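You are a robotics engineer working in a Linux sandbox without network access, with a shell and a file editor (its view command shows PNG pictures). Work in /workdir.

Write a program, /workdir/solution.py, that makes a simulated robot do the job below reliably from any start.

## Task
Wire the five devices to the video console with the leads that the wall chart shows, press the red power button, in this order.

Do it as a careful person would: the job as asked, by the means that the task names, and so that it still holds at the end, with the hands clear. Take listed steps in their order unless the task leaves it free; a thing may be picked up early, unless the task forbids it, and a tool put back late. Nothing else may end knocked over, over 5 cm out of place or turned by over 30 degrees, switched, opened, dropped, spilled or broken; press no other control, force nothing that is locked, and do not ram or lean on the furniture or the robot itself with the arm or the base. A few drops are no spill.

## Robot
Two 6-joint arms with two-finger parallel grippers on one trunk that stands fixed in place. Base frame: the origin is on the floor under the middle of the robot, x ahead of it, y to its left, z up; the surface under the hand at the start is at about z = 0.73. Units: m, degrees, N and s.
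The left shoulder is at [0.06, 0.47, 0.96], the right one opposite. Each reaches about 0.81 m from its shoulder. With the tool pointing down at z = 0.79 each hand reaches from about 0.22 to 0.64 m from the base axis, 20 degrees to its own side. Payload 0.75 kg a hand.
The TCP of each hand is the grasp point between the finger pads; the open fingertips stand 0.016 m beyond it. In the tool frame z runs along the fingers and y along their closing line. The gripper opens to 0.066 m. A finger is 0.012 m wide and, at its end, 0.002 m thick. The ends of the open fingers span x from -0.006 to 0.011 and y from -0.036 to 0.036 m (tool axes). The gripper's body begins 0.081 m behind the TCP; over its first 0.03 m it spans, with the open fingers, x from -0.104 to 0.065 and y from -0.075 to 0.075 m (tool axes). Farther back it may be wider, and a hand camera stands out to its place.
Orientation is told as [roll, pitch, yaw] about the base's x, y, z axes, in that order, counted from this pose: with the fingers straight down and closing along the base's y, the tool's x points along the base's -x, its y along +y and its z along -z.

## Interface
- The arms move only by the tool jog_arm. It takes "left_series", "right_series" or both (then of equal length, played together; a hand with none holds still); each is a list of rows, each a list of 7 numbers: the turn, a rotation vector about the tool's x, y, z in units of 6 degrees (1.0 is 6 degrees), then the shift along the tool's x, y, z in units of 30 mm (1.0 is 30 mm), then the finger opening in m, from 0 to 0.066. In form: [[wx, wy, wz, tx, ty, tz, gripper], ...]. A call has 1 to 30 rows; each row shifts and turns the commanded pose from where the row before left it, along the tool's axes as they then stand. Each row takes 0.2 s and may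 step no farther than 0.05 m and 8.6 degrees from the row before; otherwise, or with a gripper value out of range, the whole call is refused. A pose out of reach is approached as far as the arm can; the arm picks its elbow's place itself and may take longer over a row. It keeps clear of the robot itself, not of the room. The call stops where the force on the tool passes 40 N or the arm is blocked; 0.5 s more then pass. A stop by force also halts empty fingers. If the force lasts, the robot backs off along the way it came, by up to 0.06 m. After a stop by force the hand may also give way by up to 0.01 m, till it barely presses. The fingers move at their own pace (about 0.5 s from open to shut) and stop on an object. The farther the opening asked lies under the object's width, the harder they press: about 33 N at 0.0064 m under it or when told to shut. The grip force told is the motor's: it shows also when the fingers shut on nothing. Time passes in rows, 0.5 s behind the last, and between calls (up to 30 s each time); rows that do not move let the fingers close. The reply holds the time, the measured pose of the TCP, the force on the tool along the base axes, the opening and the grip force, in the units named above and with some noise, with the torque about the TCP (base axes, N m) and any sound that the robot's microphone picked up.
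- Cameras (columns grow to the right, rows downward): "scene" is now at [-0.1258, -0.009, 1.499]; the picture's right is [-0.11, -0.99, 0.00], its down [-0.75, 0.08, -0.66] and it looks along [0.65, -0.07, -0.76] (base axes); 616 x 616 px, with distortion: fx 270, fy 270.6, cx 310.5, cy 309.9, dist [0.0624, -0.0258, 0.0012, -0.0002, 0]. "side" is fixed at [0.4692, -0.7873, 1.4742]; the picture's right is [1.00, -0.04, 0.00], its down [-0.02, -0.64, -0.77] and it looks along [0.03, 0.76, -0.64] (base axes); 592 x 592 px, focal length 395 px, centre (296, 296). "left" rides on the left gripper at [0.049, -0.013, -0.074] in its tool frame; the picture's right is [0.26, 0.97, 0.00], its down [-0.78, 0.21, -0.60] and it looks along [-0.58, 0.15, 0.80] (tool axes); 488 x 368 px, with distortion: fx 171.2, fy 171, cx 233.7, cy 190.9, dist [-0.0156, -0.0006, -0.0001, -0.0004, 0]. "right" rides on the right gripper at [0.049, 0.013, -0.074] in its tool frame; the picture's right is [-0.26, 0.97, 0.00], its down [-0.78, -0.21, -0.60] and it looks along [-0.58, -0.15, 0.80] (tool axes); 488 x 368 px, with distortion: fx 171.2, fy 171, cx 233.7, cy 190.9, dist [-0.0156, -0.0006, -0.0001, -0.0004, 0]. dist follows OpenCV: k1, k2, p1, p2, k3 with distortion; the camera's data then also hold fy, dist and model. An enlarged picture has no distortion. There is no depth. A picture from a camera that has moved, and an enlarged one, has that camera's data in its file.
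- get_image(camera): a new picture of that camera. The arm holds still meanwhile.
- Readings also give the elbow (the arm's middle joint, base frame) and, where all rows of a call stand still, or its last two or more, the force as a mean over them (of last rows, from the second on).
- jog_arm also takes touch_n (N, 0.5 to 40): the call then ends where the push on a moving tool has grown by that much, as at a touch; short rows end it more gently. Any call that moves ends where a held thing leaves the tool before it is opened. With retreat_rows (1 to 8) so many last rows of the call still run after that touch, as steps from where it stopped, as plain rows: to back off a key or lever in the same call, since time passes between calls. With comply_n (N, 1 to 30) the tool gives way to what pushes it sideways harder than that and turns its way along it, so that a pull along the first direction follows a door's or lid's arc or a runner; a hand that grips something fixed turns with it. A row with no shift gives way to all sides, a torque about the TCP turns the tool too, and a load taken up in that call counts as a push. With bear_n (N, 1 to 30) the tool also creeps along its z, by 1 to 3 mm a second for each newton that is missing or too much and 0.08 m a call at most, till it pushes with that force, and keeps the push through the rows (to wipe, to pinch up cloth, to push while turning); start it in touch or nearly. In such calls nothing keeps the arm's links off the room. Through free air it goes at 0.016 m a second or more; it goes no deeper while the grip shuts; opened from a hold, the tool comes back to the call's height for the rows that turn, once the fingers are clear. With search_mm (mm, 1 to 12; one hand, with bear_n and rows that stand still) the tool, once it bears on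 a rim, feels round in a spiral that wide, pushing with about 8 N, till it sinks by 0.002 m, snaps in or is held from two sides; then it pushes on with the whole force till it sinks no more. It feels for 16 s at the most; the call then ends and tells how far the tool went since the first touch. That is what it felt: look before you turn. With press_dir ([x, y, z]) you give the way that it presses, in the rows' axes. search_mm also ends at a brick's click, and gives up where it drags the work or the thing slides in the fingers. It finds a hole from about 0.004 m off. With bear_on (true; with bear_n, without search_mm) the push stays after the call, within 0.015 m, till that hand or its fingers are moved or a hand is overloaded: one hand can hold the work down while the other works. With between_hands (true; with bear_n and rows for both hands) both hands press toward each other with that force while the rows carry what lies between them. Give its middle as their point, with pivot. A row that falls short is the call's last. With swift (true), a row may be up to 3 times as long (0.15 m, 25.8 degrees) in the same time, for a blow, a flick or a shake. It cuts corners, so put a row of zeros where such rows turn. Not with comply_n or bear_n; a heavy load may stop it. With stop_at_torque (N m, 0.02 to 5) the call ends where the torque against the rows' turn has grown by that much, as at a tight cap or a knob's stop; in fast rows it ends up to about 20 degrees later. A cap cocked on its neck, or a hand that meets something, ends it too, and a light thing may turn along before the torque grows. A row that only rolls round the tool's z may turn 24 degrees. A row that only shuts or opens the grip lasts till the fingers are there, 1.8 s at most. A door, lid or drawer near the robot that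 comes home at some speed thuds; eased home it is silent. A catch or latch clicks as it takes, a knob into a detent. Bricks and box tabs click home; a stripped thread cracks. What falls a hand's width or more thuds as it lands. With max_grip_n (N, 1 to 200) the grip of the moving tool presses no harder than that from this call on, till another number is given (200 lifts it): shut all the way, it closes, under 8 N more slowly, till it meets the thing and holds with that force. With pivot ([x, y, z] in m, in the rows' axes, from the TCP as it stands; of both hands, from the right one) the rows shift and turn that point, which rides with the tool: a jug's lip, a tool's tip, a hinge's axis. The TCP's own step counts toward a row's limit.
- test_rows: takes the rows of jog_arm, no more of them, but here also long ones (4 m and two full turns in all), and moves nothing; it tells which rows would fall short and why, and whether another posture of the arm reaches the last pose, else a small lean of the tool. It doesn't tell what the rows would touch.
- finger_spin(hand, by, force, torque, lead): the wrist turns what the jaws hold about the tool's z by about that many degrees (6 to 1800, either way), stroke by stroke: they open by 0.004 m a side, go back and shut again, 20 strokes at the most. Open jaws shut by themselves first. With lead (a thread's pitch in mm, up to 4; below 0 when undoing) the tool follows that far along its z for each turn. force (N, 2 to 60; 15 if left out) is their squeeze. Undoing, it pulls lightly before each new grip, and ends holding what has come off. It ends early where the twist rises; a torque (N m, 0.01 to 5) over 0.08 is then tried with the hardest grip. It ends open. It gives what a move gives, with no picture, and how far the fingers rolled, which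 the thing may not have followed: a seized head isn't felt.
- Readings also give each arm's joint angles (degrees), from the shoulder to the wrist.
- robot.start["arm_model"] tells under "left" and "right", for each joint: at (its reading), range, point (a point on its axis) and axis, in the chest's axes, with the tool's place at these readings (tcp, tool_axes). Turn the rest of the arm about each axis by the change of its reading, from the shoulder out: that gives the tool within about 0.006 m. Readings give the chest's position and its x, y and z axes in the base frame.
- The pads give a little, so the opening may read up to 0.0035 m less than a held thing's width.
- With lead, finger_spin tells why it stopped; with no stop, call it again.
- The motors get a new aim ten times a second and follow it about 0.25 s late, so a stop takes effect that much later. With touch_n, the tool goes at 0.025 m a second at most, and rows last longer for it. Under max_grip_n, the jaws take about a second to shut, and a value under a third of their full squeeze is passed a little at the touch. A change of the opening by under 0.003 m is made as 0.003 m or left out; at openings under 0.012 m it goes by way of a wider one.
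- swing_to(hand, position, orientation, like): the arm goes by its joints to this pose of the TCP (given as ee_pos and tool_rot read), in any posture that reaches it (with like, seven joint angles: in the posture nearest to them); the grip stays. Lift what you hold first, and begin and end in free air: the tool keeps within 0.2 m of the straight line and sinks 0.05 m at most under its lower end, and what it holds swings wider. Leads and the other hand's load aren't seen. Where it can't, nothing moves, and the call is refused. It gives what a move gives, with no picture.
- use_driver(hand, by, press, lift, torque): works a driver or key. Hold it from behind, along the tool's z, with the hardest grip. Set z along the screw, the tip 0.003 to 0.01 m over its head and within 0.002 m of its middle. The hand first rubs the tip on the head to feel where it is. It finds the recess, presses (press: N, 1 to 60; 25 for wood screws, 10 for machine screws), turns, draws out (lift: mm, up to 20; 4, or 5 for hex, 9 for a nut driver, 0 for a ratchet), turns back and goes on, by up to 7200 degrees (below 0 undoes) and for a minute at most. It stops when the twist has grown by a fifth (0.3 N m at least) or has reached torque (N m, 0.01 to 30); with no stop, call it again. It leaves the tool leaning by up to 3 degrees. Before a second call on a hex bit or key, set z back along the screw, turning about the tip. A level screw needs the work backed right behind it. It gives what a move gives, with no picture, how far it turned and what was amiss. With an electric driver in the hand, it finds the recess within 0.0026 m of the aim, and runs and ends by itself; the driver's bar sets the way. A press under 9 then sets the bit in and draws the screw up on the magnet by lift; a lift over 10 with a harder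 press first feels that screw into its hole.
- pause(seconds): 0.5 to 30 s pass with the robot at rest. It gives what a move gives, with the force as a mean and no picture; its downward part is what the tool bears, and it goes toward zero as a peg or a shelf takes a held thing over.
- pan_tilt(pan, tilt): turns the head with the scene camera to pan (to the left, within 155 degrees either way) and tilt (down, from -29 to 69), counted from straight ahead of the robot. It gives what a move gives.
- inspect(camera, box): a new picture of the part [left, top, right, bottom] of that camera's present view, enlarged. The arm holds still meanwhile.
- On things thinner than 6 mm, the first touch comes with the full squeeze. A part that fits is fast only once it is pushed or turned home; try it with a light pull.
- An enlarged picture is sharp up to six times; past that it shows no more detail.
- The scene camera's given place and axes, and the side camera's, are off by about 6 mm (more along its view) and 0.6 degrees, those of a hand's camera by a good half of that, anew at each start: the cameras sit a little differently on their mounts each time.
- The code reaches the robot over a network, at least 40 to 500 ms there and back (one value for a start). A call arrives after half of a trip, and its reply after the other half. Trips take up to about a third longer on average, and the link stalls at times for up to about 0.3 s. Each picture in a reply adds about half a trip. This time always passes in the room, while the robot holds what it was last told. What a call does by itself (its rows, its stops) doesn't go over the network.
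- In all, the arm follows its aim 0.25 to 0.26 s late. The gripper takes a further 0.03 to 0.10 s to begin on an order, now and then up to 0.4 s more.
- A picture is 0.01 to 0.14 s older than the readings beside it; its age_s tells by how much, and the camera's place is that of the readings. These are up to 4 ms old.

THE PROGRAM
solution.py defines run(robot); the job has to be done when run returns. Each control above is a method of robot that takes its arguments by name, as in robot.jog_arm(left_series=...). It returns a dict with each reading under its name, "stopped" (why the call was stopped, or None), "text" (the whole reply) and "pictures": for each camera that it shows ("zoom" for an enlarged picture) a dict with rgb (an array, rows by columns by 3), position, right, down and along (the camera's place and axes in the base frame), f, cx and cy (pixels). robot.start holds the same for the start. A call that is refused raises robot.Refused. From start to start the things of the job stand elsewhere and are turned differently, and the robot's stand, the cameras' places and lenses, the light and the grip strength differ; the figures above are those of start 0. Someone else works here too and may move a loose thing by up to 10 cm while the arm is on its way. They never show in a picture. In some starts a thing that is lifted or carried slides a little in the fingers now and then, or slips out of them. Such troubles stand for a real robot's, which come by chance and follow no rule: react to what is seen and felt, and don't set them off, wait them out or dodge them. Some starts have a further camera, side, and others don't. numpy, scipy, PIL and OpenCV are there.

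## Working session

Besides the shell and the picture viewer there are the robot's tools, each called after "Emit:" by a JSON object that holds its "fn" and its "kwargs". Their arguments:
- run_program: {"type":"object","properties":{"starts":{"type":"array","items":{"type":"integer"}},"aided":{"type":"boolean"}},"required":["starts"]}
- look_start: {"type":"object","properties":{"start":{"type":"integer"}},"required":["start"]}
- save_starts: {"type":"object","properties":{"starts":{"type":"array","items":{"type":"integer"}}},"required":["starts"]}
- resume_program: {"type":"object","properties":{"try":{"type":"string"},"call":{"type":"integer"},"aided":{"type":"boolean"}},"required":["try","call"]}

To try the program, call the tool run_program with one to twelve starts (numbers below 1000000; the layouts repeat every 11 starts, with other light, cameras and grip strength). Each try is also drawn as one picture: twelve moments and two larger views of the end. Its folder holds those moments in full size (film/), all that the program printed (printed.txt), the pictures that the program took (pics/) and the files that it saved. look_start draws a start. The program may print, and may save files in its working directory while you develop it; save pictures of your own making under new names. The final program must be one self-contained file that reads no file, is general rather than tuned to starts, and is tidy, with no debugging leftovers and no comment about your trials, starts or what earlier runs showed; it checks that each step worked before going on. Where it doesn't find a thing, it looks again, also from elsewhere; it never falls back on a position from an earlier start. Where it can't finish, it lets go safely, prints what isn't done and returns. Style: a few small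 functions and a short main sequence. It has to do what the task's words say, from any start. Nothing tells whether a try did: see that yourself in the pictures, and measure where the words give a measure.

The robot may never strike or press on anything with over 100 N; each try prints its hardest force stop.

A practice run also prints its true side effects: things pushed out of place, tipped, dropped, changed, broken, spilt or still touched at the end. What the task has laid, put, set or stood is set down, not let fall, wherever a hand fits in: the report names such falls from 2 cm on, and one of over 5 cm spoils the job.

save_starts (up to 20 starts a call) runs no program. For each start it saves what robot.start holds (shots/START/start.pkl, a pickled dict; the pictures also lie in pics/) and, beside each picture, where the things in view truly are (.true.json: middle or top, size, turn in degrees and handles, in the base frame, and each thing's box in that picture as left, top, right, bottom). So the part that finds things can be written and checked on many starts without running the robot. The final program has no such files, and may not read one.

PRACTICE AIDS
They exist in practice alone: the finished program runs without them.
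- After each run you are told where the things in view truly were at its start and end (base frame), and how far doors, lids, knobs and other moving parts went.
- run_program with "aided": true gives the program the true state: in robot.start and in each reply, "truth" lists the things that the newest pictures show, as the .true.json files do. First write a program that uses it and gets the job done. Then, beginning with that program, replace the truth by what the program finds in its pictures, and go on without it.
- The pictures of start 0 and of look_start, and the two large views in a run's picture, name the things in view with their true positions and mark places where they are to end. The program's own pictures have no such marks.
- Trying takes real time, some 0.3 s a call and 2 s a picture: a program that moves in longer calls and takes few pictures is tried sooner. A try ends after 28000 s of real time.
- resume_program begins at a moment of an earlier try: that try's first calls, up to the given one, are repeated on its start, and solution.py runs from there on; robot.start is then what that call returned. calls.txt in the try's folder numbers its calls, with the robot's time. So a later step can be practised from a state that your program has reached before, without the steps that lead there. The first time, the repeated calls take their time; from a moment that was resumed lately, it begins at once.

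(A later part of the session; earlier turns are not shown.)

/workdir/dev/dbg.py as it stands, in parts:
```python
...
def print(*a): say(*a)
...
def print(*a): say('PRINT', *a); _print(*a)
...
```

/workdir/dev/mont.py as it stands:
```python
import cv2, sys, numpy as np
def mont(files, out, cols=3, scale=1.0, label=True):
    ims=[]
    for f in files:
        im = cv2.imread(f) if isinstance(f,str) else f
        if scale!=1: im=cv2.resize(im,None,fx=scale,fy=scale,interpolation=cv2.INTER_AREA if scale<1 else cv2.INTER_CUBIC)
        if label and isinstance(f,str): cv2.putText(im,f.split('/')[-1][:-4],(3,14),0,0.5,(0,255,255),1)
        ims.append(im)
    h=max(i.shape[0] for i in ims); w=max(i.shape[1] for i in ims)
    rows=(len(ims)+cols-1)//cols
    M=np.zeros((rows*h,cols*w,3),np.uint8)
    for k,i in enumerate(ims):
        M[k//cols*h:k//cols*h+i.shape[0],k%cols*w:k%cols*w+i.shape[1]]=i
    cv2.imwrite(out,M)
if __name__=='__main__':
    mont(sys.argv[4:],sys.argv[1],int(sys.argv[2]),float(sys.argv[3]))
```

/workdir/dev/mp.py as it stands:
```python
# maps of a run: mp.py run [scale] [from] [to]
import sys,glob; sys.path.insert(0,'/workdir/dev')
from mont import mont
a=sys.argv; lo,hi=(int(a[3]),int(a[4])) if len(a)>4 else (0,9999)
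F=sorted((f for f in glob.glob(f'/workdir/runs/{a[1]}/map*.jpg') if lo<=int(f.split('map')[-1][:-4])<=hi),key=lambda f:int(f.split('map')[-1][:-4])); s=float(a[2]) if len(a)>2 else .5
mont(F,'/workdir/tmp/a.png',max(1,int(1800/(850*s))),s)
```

```bash
cd /workdir && python3 dev/sm.py 022 48 67 -p | cut -c1-200; cat dev/dbg.py
```

```text
## 022_start48
      plan 21.6 Yl(3) Wl(-11) Yr(-1) Gr(-9) Gl(-5) Gr Rr Gl Rl Yl Yr Wl Bl Wr Br | r>g
 28 yd l (-57,16,17) b16 t30 relay s100 w10.7 ->[-90,31,24]
      plan 20.7 Wl(-11) Yr(-1) Gr(-9) Gl(-5) Gr Rr Gl Rl Yl Yr Wl Bl Wr Br | r>g
 48 wc r (-73,-140,-4) b16 t30 relay s99 w14.8 ->[-90,-110,0]
      plan 19.4 Yr(-1) Gr(-9) Gl(-5) Gr Gl Rr Rl Yl Yr Wl Bl Wr Br | r>g
 68 yc r (-37,-53,16) b16 t30 relay s98 w10.4 ->[-105,-5,24]
      plan 18.1 Gr(-9) Gl(-5) Gr Gl Rr Rl Yl Yr Wl Bl Wr Br | r>g
 88 gd l (-82,63,-15) b16 t30 relay s99 w10.7 ->[-75,-82,-36]
      plan 14.8 Gl(-3) Rr Rl Gr Gl Yl Yr Wl Bl Wr Br | r>g g>y
108 gc l (-32,130,-17) b16 t30 relay s99 w10.7 ->[-75,-39,-36]
      plan 7.3 Rr Wr(-26) Rl Gr Gl Wl Yl Bl(-18) Br Yr Bl Wr | r>g g>y
128 rc l (-104,199,62) b16 t30 s100 w18.9 s94 |20N:5 SNAP|24N:10
      plan 7.1 Wr(-26) Rl Gr Gl Yl Wl Bl(-19) Br Yr Bl Wr | r>g g>y
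159 wd r (-76,-212,-4) b16 t30 relay s98 w15.2 ->[-105,-270,-36]
      plan 6.0 Rl Gr Gl Yl Wl Bl(-19) Br Yr Bl Wr | r>g g>y
179 rd l (-126,239,54) b16 t30 s100 w18.9 s92 |15N:6 SNAP|20N:10
      plan 5.4 Wl Gr Gl Yl Yr Bl(-19) Br Bl Wr | r>g g>y
209 wc r (-84,-114,0) b16 t30 s99 w15.2 s62 |15N:6 SNAP|20N:10
      plan 5.7 Bl(-19) Wr Gr Gl Br Yl Yr Bl | r>g g>y w>y
239 bc r (-62,-299,4) b16 t30 relay s81 w19.2 ->[-90,-180,24]
      plan 4.2 Wr Gr Gl Br Yl Yr Bl | r>g g>y b>w w>y
259 wd r (-100,-269,-34) b16 t30 s100 w15.2 s76 |15N:7 SNAP|20N:11
      plan 2.5 Gr Gl Br Yl Yr Bl | r>g g>y b>w
289 gd r (-85,-78,-46) b16 t30 s75 w10.7 s75 |15N:13 SNAP|20N:17
319 !tug green console MIC left [-52.50 -34.00  21.61 -17.00 -26.68 -63.44] [-0.06  0.00] 0 w2.6
      plan 9.1 Gl Br Yl Yr Bl | r>y r>g g>y g>w b>w
335 gc r (-103,-69,-98) b16 t8 relay s93 w10.7 ->[-90,-55,-12]
      plan 9.2 Gl Br Yl Yr Bl | r>y r>g g>y g>w b>w
355 gc r (-77,-74,-44) b16 t30 s77 w10.4 s80[1 -1 -0 0 6 -1] |20N:15 SNAP|24N:17
      plan 7.5 Br Yl Yr Bl | r>y r>g y>g g>w b>w
386 bd r (-54,-372,-9) b16 t30 s80 w18.9 s84 |15N:7 SNAP|20N:11
      plan 7.3 Yl Yr Bl | r>y r>g y>g g>w b>w
416 yd l (-103,30,26) b22 t30 way0.08 s68 w10.7 !stopped in row 13 (left hand): the force on the tool passed its limit !the left arm was stopped in row 13 (left hand): the force on the tool
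      plan 8.9 Yl Yr Bl | r>y r>g g>y g>w b>w
434 yd l (-96,44,20) b50 t30 s93[-5 1 6 -0 -5 0] w2.6 ->[-90,71,36]
      plan 0.5 Yl Yr Bl | r>g y>g g>w b>w
454 yd l (-85,64,26) b16 t30 s98 w10.4 s87 |15N:7 SNAP|20N:10
      plan 0.4 Yr Bl | r>y r>g g>w b>w
484 yc l (-20,18,-4) b16 t30 s100 w10.7 s77 |15N:6 SNAP|20N:10
      plan -0.0 Bl | r>g y>r g>w b>w
514 bc r (-95,-182,22) b16 t30 s84 w18.9 s80 |15N:7 SNAP|20N:12
544 !depths r-0.4 r-0.4 y-0.3 y-0.3 g-0.1 g0.5 b0.9 b0.8 w-0.5 w-0.5
545 button w0.0 0N:-0.3 CLICK 4N:1.6 lamp 102 !The five devices are wired and the console is on.
   errands 20 snaps 10 pressed
## 022_start67
      plan 22.4 Yl(2) Yr(-2) Wl Bl(-19) Wr Gr(-7) Gl(-3) Rr Rl Gr Gl Yl Yr Br Bl | r>g
 28 yd l (-88,-7,24) b16 t30 relay s87 w10.8 ->[-105,12,36]
      plan 21.9 Yr(-3) Wl Bl(-18) Wr Gr(-7) Gl(-3) Rr Rl Gr Gl Br Yl Yr Bl | r>g
 48 yc r (-58,-73,23) b16 t30 relay s100 w10.5 ->[-90,-21,36]
      plan 18.9 Wl Bl(-18) Wr Gr(-7) Gl(-3) Rr Rl Gr Gl Br Yl Yr Bl | r>g
 68 wc r (-87,-155,20) b16 t30 s98[-4 2 1 0 -0 2] w15.0 s56 |20N:6 SNAP|24N:10
      plan 18.8 Bl(-18) Wr Gr(-7) Gl(-3) Rr Rl Gr Gl Yl Br Yr Bl | r>g w>y
 99 bc r (-74,-296,4) b16 t30 relay s96 w18.9 ->[-90,-175,24]
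      plan 17.5 Wr Gr(-7) Gl(-3) Rr Rl Gr Gl Yl Br Yr Bl | r>g b>w w>y
119 wd r (-58,-229,-9) b16 t30 s99[-4 1 1 0 0 1] w15.0 s77 |10N:5 SNAP|15N:9
      plan 15.0 Gr(-7) Gl(-3) Rr Rl Gr Gl Yl Br Yr Bl | r>g b>w
148 gd l (-87,38,-24) b16 t30 relay s95 w10.8 ->[-75,-77,-36]
      plan 10.4 Gl(1) Br Rr Rl Gr Gl Yl Yr Bl | r>g g>y b>w
168 gc l (-40,95,-39) b16 t30 relay s88 w10.5 ->[-75,27,-36]
      plan 5.7 Br Rr Rl Gr Gl(-6) Gl Yl Yr Bl | r>g g>y b>w
188 bd r (-73,-371,-14) b16 t30 s100 w18.9 s86 |15N:6 SNAP|20N:10
      plan 5.4 Rr Rl Gr Gl(-6) Gl Yl Yr Bl | r>g g>y b>w
218 rc l (-133,181,55) b22 t30 s98 w18.9 s92 |15N:7 SNAP|20N:10
      plan 5.4 Rl Gr Gl(-6) Gl Yl Yr Bl | r>g g>y b>w
248 rd l (-147,205,44) b16 t30 s99 w18.9 s85 |15N:6 SNAP|20N:9
      plan 6.1 Gr Gl(-6) Gl Yl Yr Bl | r>g g>y b>w
278 gd r (-95,-71,-50) b16 t30 s95 w10.8 s73 |15N:10 SNAP|20N:14
308 !tug green console MIC left [-32.79  46.36  21.61  -6.56 -29.52 -24.49] [-0.06  0.00] 0 w2.1
      plan 6.0 Gl(-6) Gl Yl Yr Bl | r>g g>y g>w b>w
324 gc l (-62,14,-57) b16 t30 relay s96 w10.5 ->[-75,-69,-12]
      plan 9.9 Gl Yl Yr Bl | r>y r>g g>y g>w b>w
344 gc r (-90,-63,-55) b16 t17 relay s97[-2 -1 -1 0 13 5] w10.5 ->[-75,-52,36]
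      plan 3.1 Gl Yl Yr Bl | r>g g>y g>w b>w
364 gc r (-82,-59,-14) b16 t30 s98[-3 -0 -1 0 7 1] w10.8 s79 |15N:10 SNAP|20N:15
394 !tug yellow key light right [-148.09  -64.27   21.61    5.09  -29.71   19.00] [ 0.08  0.06] 117 w1.8
410 !tug yellow key light right [-122.18  -84.45   21.61   10.10  -28.85   37.70] [ 0.04  0.09] 104 w1.8
426 !tug yellow key light left [-46.50  66.50  21.61  10.06 -28.86  37.54] [-0.06  0.00] 0 w1.8
      plan 7.7 Yl Yr Bl | r>y r>g y>w g>y g>w b>w
442 yd l (-41,123,58) b37 t30 way0.62 s63 THUD w2.1 ->[-105,119,36] HEARD HEARD: POP
      plan 8.6 Rr(-2) Yr(0) Rr Yl Yr Bl | r>y r>g y>w g>y g>w b>w
462 rc l (-71,86,-16) b37 t30 relay s39 !the red plug is no longer where it lay.
      plan 8.4 Rr(-2) Yr(0) Rr Yl Yr Bl | r>y r>g y>w g>y g>w b>w
470 rc l (-71,86,-16) b50 t30 relay s89[-3 -4 10 6 -14 -5] w1.8 ->[-105,-16,0]
490 !tug red console CAM left [-98.45  -2.64  21.61   2.41 -29.93   9.01] [-0.06  0.00] 0 w1.8
506 !tug red console CAM left [-97.67 -11.67  21.61  -6.43 -29.53 -24.00] [-0.06  0.00] 0 w2.4
522 !tug red console CAM left [-94.75 -14.75  21.61  -5.89 -29.61 -21.98] [-0.06  0.00] 0 w2.4
      plan 11.7 Yl Yr Rr Bl | r>y r>g g>y g>w b>w w>y
538 yd l (-123,79,71) b16 t30 s95 w10.5 s77 |15N:7 SNAP|20N:11
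      plan 2.1 Rr Bl Yr | r>g y>r y>g g>w b>w
568 rc l (-188,56,98) b22 t17 relay s17[0 9 8 33 0 -4] !the red plug is no longer where it lay.
      plan 1.9 Rr Bl Yr | r>g y>r y>g g>w b>w
576 rc l (-189,55,98) b19 t17 relay way0.06 noloc s1[4 1 0 0 0 -0] w0.0 !the fingers shut on nothing.
      plan 1.4 Yr Rr Bl | r>y r>g b>w w>g
592 yc l (-30,105,-36) b16 t30 s96 w10.8 s75 |20N:7 SNAP|24N:11
      plan 3.8 Rr(2) Rr Bl | r>y g>r g>w b>w
623 rc r (-46,11,25) b22 t30 relay s32[-5 -2 -0 -0 -0 -0] !the red plug is no longer where it lay.
      plan 3.6 Rr(2) Rr Bl | r>y g>r g>w b>w
631 rc r (-46,11,25) b22 t30 relay s34[-4 -2 -0 -0 -0 -0] w10.5 ->[-90,14,0] !stopped in row 3 (right hand): the held thing left the tool; the comma !the right arm was stopped in row 3 (right hand): t
      plan 1.0 Rr Bl | r>y r>g g>w b>w
650 rc l (-35,-39,-36) b16 t30 s44[-5 -10 17 11 4 -4] w10.5 ->[-90,-39,-36] !stopped in row 7 (left hand): the force on the tool passed its limit a !the left arm was stopped in row 7 (left hand): the 
668 !tug red console CAM left [-118.50   27.00   21.61    1.19  -29.98    4.46] [-0.06  0.00] 0 w2.1
      plan 0.1 Rr Bl | r>y r>g g>w b>w
684 rc l (-71,-10,-28) b16 t30 s98 w18.9 s55[5 -1 2 -1 1 -0] |24N:2 !stopped in row 7 (left hand): the arm was blocked; the commanded pose|24N:2 s52 |15N:3 SNAP|20N:7
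      plan -0.0 Bl | r>y g>r g>y g>w b>w
729 bc r (-96,-177,24) b16 t30 s100 w18.9 s81 |24N:8 SNAP|24N:10
761 !depths r-0.7 r-1.1 y-0.5 y-0.4 g1.2 g-6.0 b1.3 b1.3 w-0.3 w-0.9
761 !sure? console MIC s65[-5 1 -2 0 -1 -2] depth-5.1 w10.5|20N:10 s75[-5 -0 -3 0 -2 -0] depth-4.5 w10.5|24N:18 !stopped in row 7 (right hand): the arm was blocked; the commanded pose|28N:17 s100 dept
814 !depths r-0.6 r-1.1 y-0.6 y-0.3 g1.2 g1.2 b1.3 b1.2 w-0.4 w-0.8
815 button w0.0 CLICK 0N:-0.5 lamp 100 !The five devices are wired and the console is on.
   errands 26 snaps 11 pressed


# ======================= development only =======================
import pickle as _pk, os as _os, sys as _sys, json as _js, traceback as _tb, copy as _cp
np.set_printoptions(precision=2, suppress=True, linewidth=220, floatmode='fixed', sign=' ')
K6 = np.r_[[1e3] * 3, [180 / np.pi] * 3]
def tw(T): return untwist(T) * K6
class Tape:
    def __init__(s, robot, folder=None, upto=0, logname='log.txt'):
        s.robot, s.calls, s.upto, s.old, s.log = robot, [], upto, None, open(logname, 'w')
        if folder:
            s.old = _pk.load(open(folder + '/tape.pkl', 'rb')); s.start = s.old['start']; s.upto = min(upto, len(s.old['calls']))
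        else: s.start = robot.start
        s.counts = {}; s.folder = folder; s.Refused = robot.Refused if robot else KeyError
    def __getattr__(s, name):
        def call(**kw):
            n = len(s.calls)
            if n < s.upto:
                nm, okw, r, src = s.old['calls'][n]; src = src or s.folder
                assert nm == name, f'tape diverged at call {n + 1}: {nm} vs {name}'
                s.calls.append((nm, okw, r, src))
                if isinstance(r, str): raise s.Refused(r)
                r = _cp.deepcopy(r)
                for cam, p in r['pictures'].items():
                    files = sorted((f for f in _os.listdir(src + '/pics') if f.endswith('.png')), key=lambda f: int(f.split('_')[0]))
                    total = _pk.load(open(src + '/tape.pkl', 'rb'))['calls'] if src not in s.counts else None
                    if total: s.counts[src] = [i for i, c in enumerate(total) if c[3] is None and not isinstance(c[2], str) and c[2]['pictures']]
                    p['rgb'] = cv2.imread(f'{src}/pics/' + files[s.counts[src].index(n) - len(s.counts[src])])[:, :, ::-1].copy()
                return r
            if s.robot is None: raise SystemExit('tape ended')
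            try: r = getattr(s.robot, name)(**kw)
            except s.Refused as e:
                s.calls.append((name, kw, str(e), None)); raise
            t = dict(r); t['pictures'] = {c: dict({k: v for k, v in p.items() if k != 'rgb'}, file=f'{n + 2:03d}_{c}.png') for c, p in r['pictures'].items()}
            s.calls.append((name, kw, t, None))
            if r.get('stopped'): say('   STOP', r['stopped'][:150])
            for l in r['text'].split('\n'):
                if any(w in l for w in ('sound', 'click', 'thud', 'heard', 'microphone')): say('   HEARD', l[:150])
            return r
        return call
    def save(s): _pk.dump(dict(start=s.start, calls=s.calls), open('tape.pkl', 'wb')); s.log.flush()
TAPE = None; FITS = []
def say(*a):
    TAPE.log.write(f'[{len(TAPE.calls)}] ' + ' '.join(str(round(float(x), 4)) if isinstance(x, (float, np.floating)) else str(x) for x in a) + '\n'); TAPE.log.flush()
_print = print
def print(*a): say(*a)
_locate = Arm.locate
_search_row = search_row
def search_row(*a):
    global LAST
    LAST = _search_row(*a); return LAST
def locate(self, view, sockets=None):
    before = self.tool; ok = _locate(self, view, sockets); f = FITS[-1][4] if sockets is not None else LAST
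    say('  locate', self.side[0], bool(ok > .55), (self.tool[:3, 3] * 1e3).round().astype(int), 'moved', (self.tool[:3, 3] - before[:3, 3]) * 1e3, tw(self.tool @ inv(before))[3:], 'share', round(f.share, 2))
    return ok
Arm.locate = locate
_fit_edges = fit_edges
def fit_edges(view, planes, edges_at, prior, covariance, reaches, start=None):
    f = _fit_edges(view, planes, edges_at, prior, covariance, reaches, start)
    if TAPE.robot is not None: del FITS[:]
    v = _cp.copy(view); v.hidden = view.hidden.copy()
    FITS.append((len(TAPE.calls), v, planes, edges_at(f.pose), f, _sys._getframe(1).f_code.co_name, prior))
    return f
_run = run
def run(robot):
    global TAPE
    TAPE = Tape(robot, *RESUME)
    try: _run(TAPE)
    except Exception: _print(_tb.format_exc()[-1500:]); say(_tb.format_exc())
    finally: TAPE.save()
_jog = Arm.jog
def jog(self, aims, *a, **k):
    r = _jog(self, aims, *a, **k)
    if VERBOSE: say('    jog', self.side[0], self.tool[:3, 3] * 1e3, tw(self.tool @ inv(leaning(TILT)))[3:], 'F', self.force, 'lead', (self.aim[:3, 3] - self.reading[:3, 3]) * 1e3, 'w', round(float(self.width) * 1e3, 1))
    return r
Arm.jog = jog
VERBOSE = False
def note(tag, arm, colour, plug):
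    r = TAPE.calls[-1][2]; t = [x for x in r.get('truth') or [] if x.get('name') == colour + ' plug']
    if t:
        mid = apply(plug, (t[0]['size'][2] / 2 - 0.038, 0, 0)); m = [apply(inv(arm.row), x['centre']) for x in t]; k = int(np.argmin([np.linalg.norm(p - mid) for p in m]))
        say('   truth', tag, 'est', mid * 1e3, 'true', m[k] * 1e3, 'est-true', (mid - m[k]) * 1e3, 'base', np.array(t[k]['centre']) * 1e3)


trace = say
def print(*a): say('PRINT', *a); _print(*a)
_lap = look_at_plug
def look_at_plug(arm, colour, kind, plug, *a):
    found, share = _lap(arm, colour, kind, plug, *a)
    say('  plug', tw(inv(plug) @ found), round(float(share), 2), 'w', round(float(arm.width) * 1e3, 1)); note('', arm, colour, arm.tool @ found)
    return found, share
_grip = Arm.grip
def grip(self, opening):
    f, z = self.force, self.tool[2, 3]; _grip(self, opening)
    if opening == 0: say('  shut', round(float(self.width) * 1e3, 1), 'z', round(z * 1e3, 1), f, np.degrees(self.joints).round().astype(int))
Arm.grip = grip
_survey = Desk.survey
def survey(self):
    m = _survey(self); cv2.imwrite(f'map{len(TAPE.calls):03d}.jpg' if TAPE.robot else '/workdir/tmp/map.jpg', np.clip(m.rgb[::-1, ::-1, ::-1] * 1.2, 0, 255).astype(np.uint8)); return m
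Desk.survey = survey
```

```bash
cd /workdir && python3 dev/mp.py 022_start48 0.7 150 460
```

```text
(no output)
```

View /workdir/tmp/a.png

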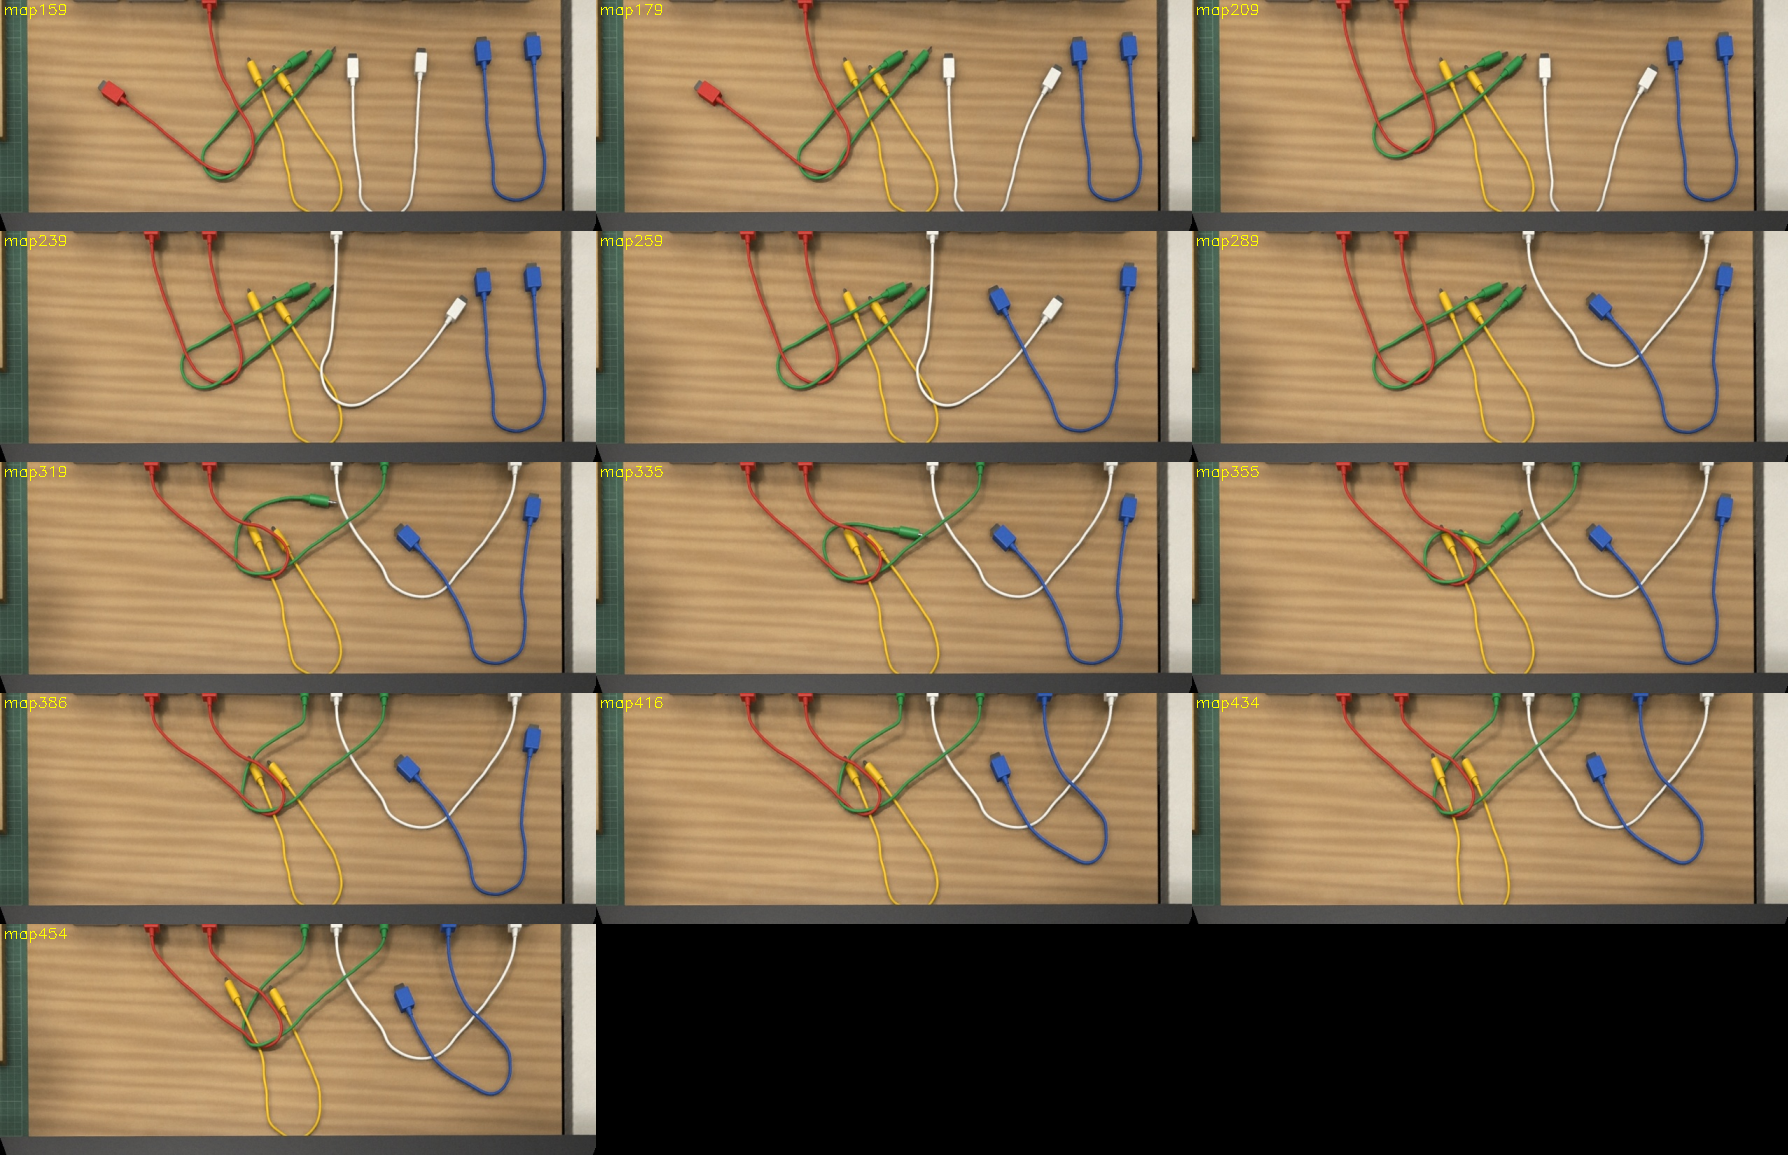

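```bash
cd /workdir && python3 dev/mp.py 022_start48 1.05 0 160
```

```text
(no output)
```

View /workdir/tmp/a.png

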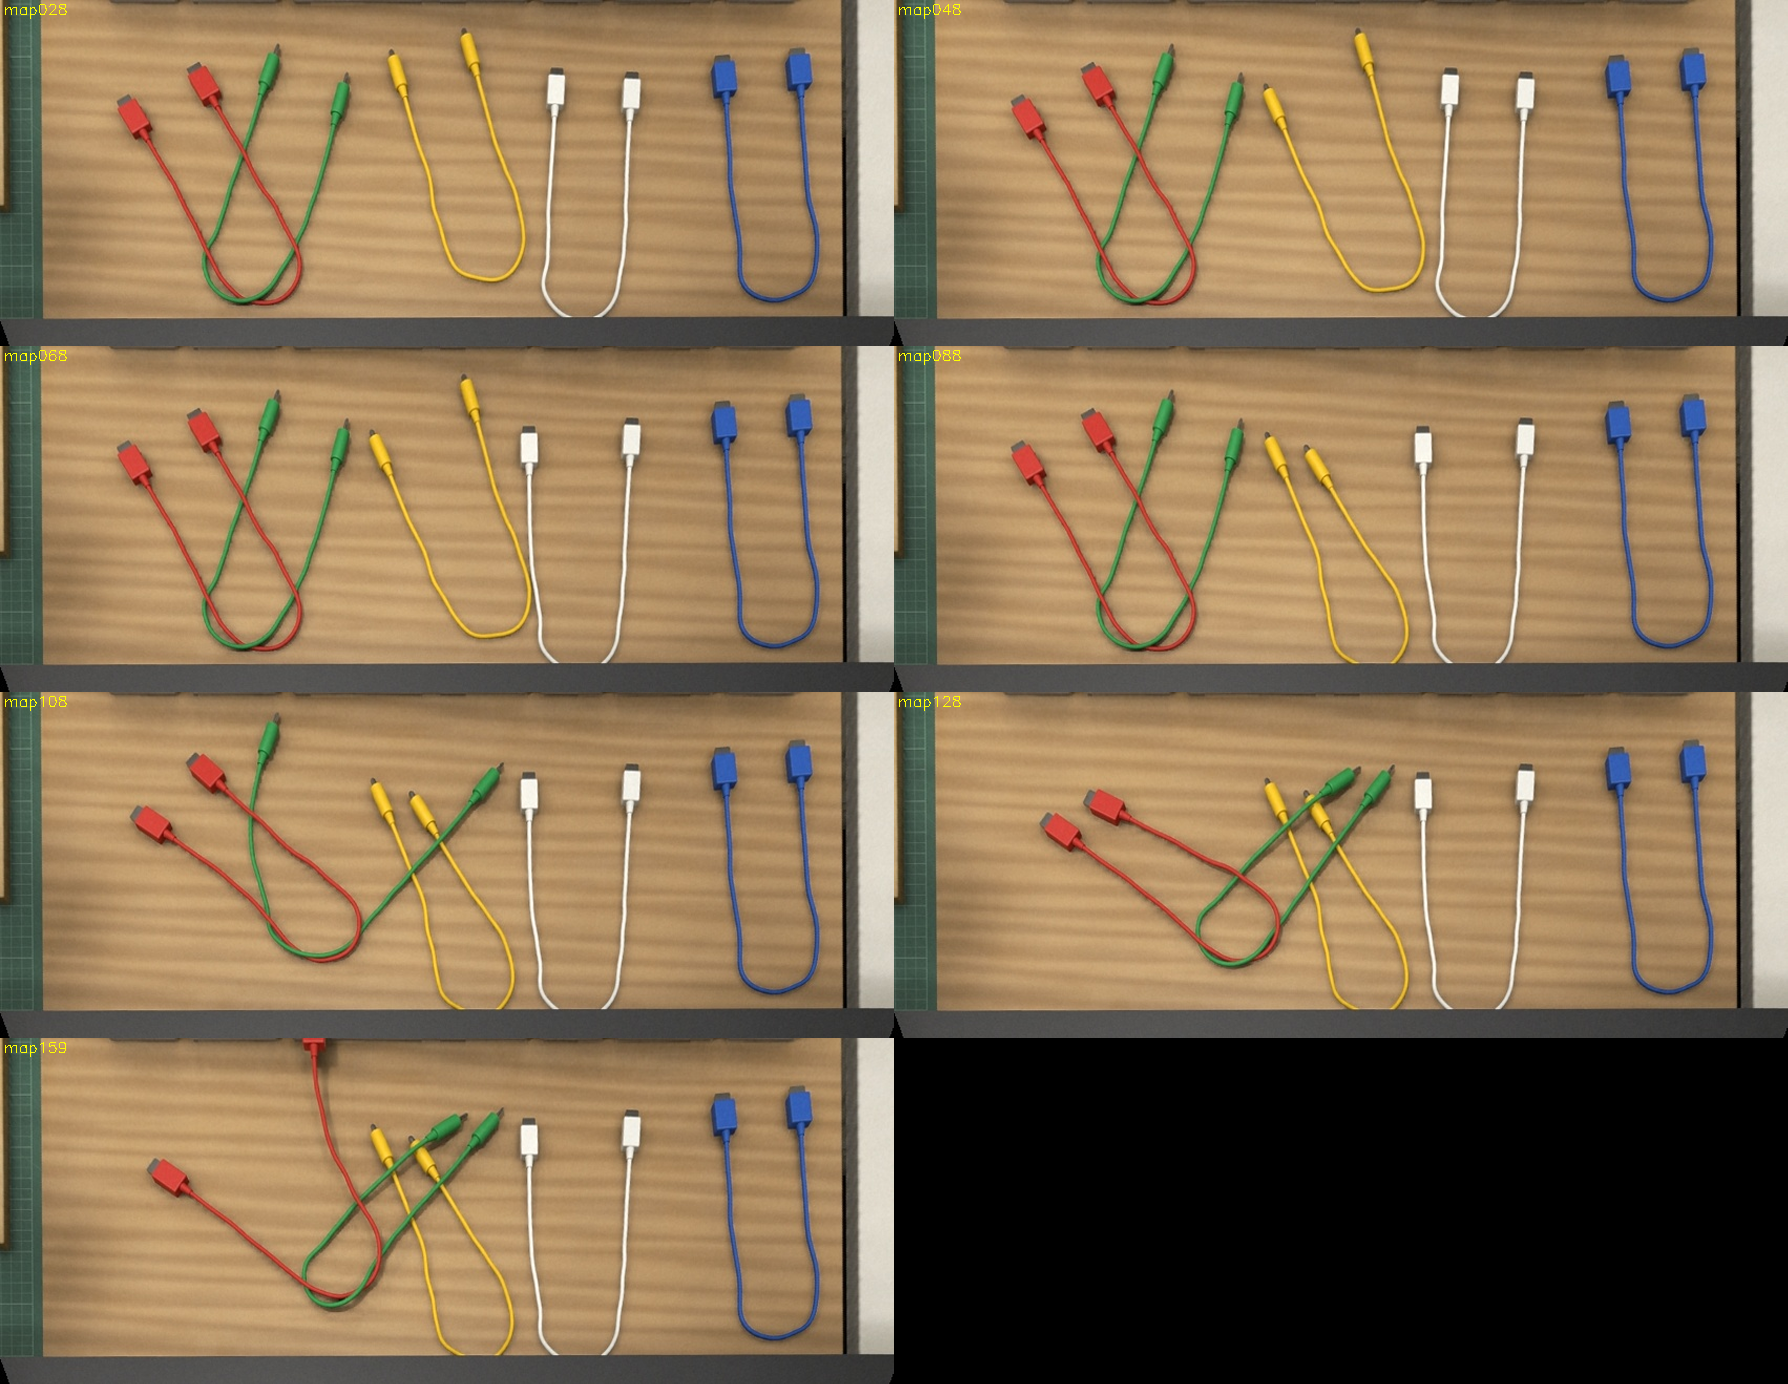

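```bash
cd /workdir && cat > dev/first.py <<'E'
import glob,cv2,numpy as np,sys
sys.path.insert(0,'/workdir/dev')
from mont import mont
best={}
for f in sorted(glob.glob('/workdir/runs/0[12]*_start*')):
    m=sorted(glob.glob(f+'/map*.jpg'))
    n=int(f.split('start')[-1])
    if m and int(m[0].split('map')[-1][:-4])<40: best[n%11]=m[0]
print({k:v[13:] for k,v in sorted(best.items())})
want=[int(a) for a in sys.argv[1:]]
ims=[]
for k in want:
    im=cv2.imread(best[k])[:, 30:820]; im=cv2.resize(im,None,fx=1.15,fy=1.15,interpolation=cv2.INTER_CUBIC); cv2.putText(im,str(k),(5,25),0,0.9,(0,255,255),2); ims.append(im)
if len(ims)%2: ims.append(ims[0]*0)
cv2.imwrite('/workdir/tmp/a.png',np.vstack([np.hstack(ims[i:i+2]) for i in range(0,len(ims),2)]))
E
python3 dev/first.py 1 2 3 5 6 7 8 9 10 0
```

```text
{0: '/019_start11/map028.jpg', 1: '/022_start67/map028.jpg', 2: '/022_start35/map028.jpg', 3: '/020_start25/map028.jpg', 4: '/022_start59/map028.jpg', 5: '/020_start27/map028.jpg', 6: '/020_start28/map028.jpg', 7: '/019_start18/map028.jpg', 8: '/020_start19/map028.jpg', 9: '/020_start31/map028.jpg', 10: '/020_start32/map028.jpg'}
```

View /workdir/tmp/a.png

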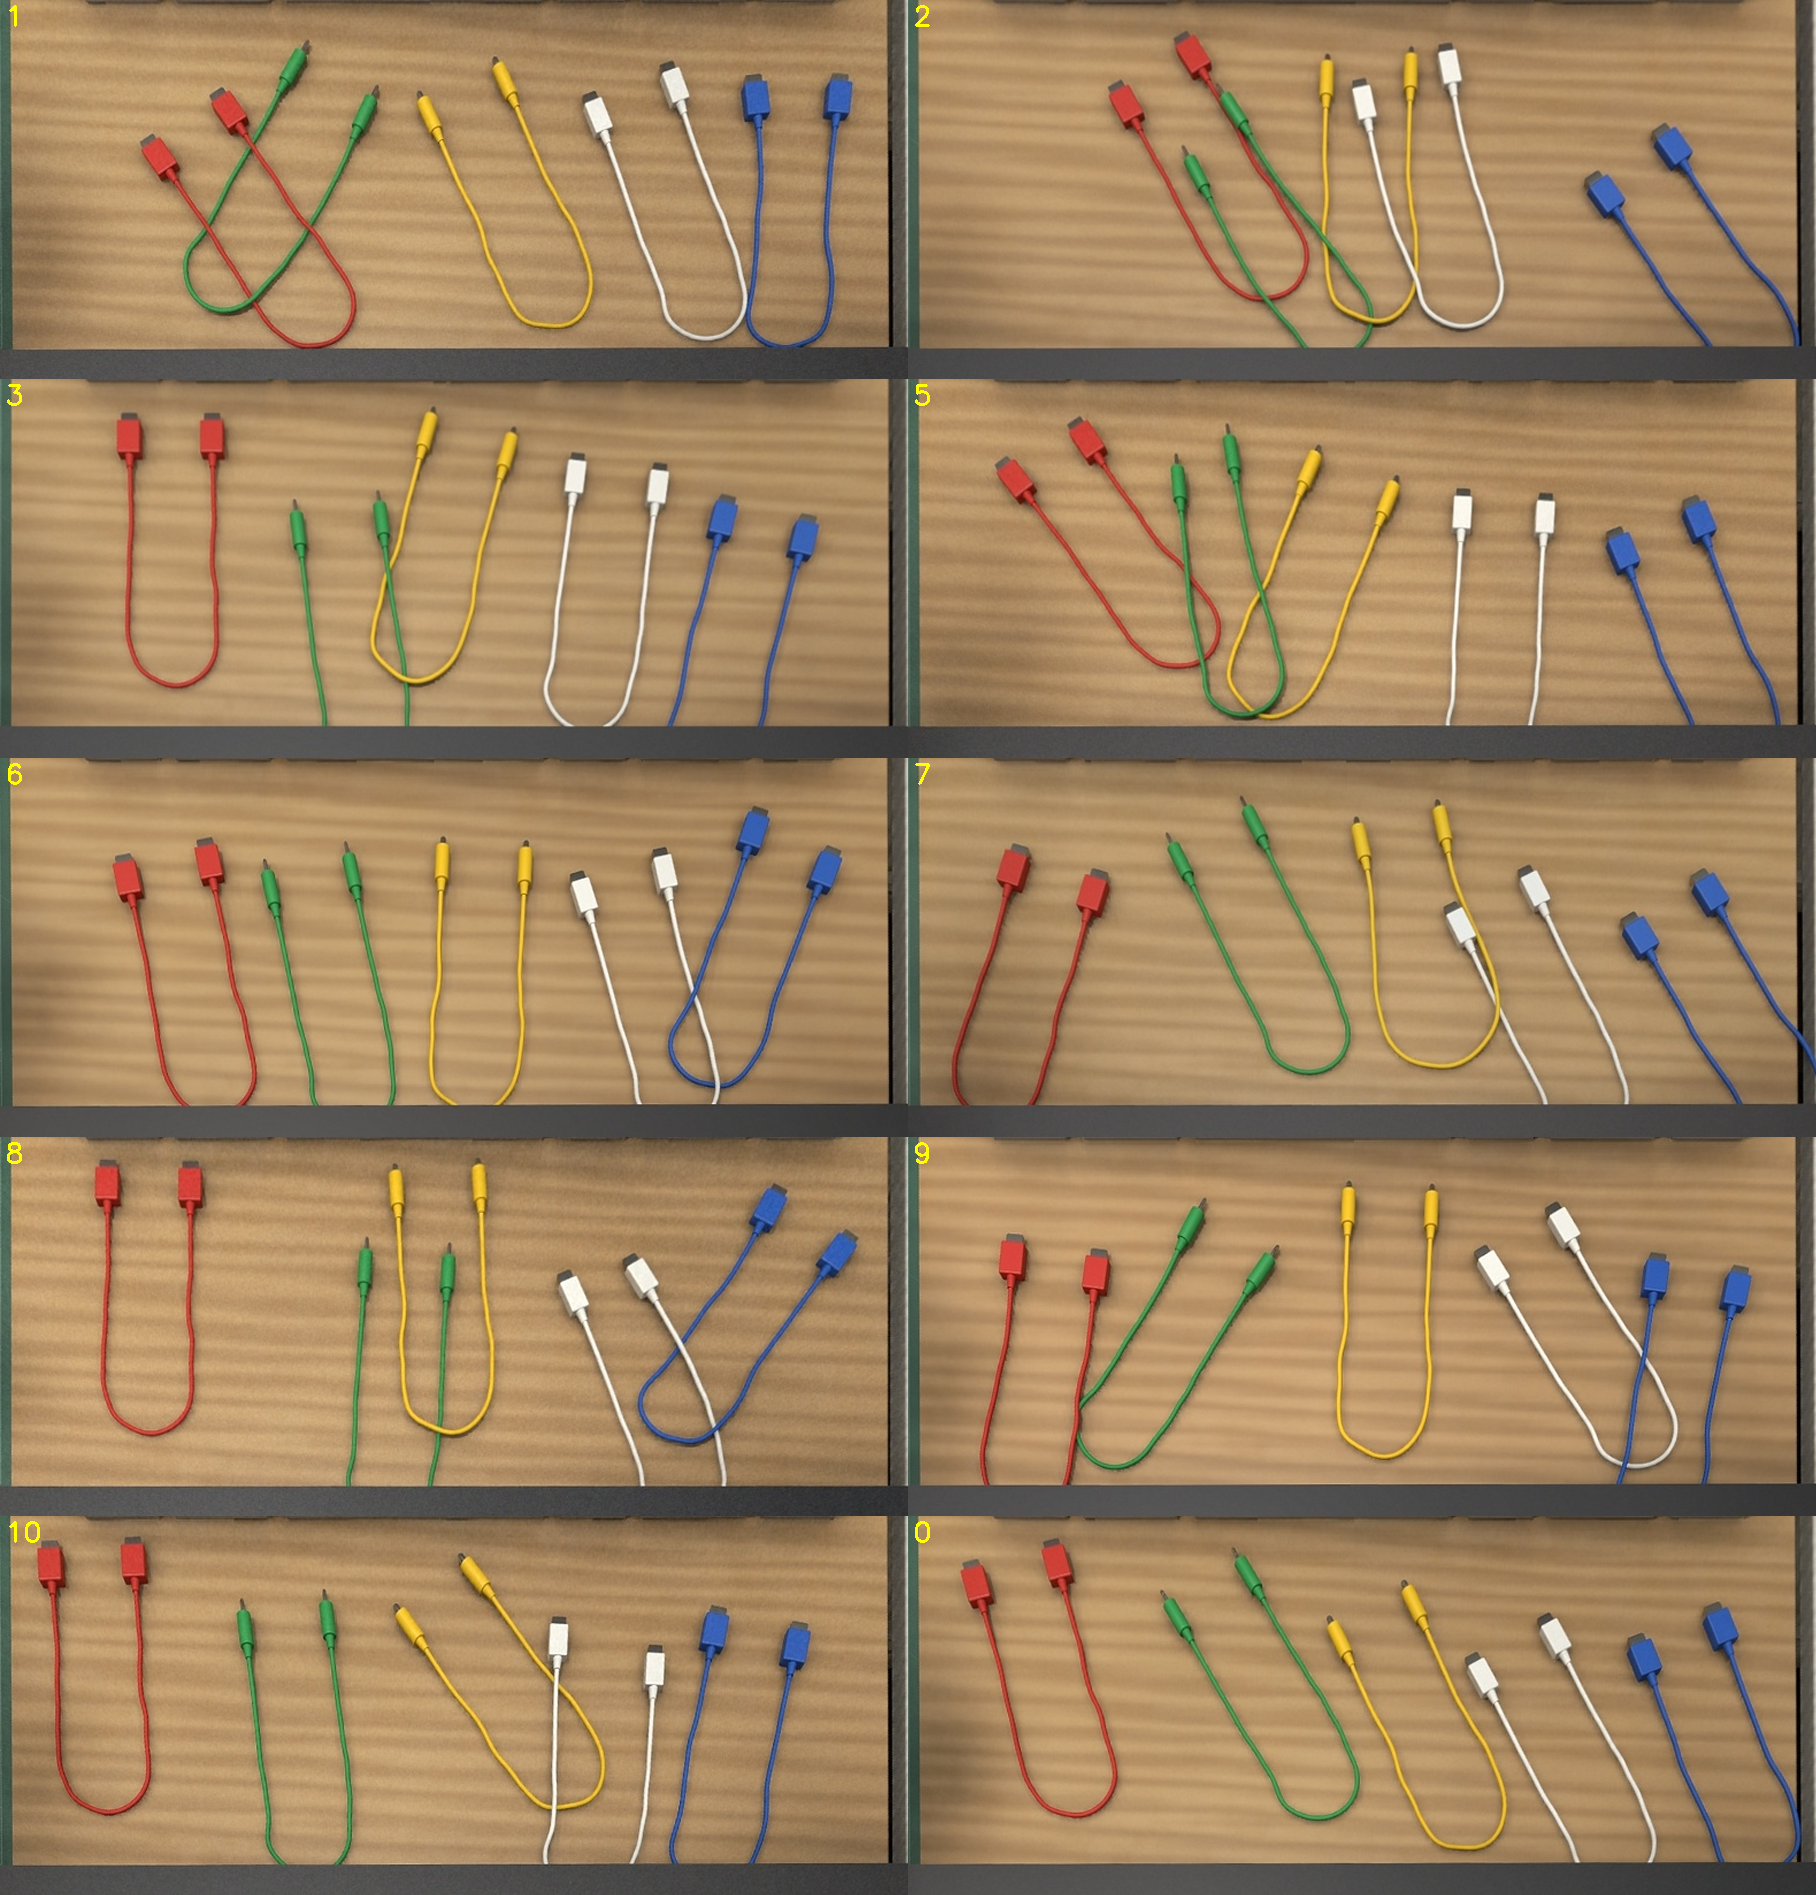

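```bash
cd /workdir && cat > dev/last.py <<'E'
import glob,cv2,numpy as np,sys
ims=[]
for r in sys.argv[1:]:
    m=sorted(glob.glob(f'/workdir/runs/{r}/map*.jpg'),key=lambda f:int(f.split('map')[-1][:-4]))[-1]
    im=cv2.imread(m)[:260, 80:770]; im=cv2.resize(im,None,fx=1.3,fy=1.3,interpolation=cv2.INTER_CUBIC); cv2.putText(im,r+' L'+str(int(r.split('start')[-1])%11),(5,320),0,0.8,(0,255,255),2); ims.append(im)
if len(ims)%2: ims.append(ims[0]*0)
cv2.imwrite('/workdir/tmp/a.png',np.vstack([np.hstack(ims[i:i+2]) for i in range(0,len(ims),2)]))
E
python3 dev/last.py 022_start24 022_start35 020_start13 020_start25 020_start28 020_start19 022_start59 022_start56
```

```text
(no output)
```

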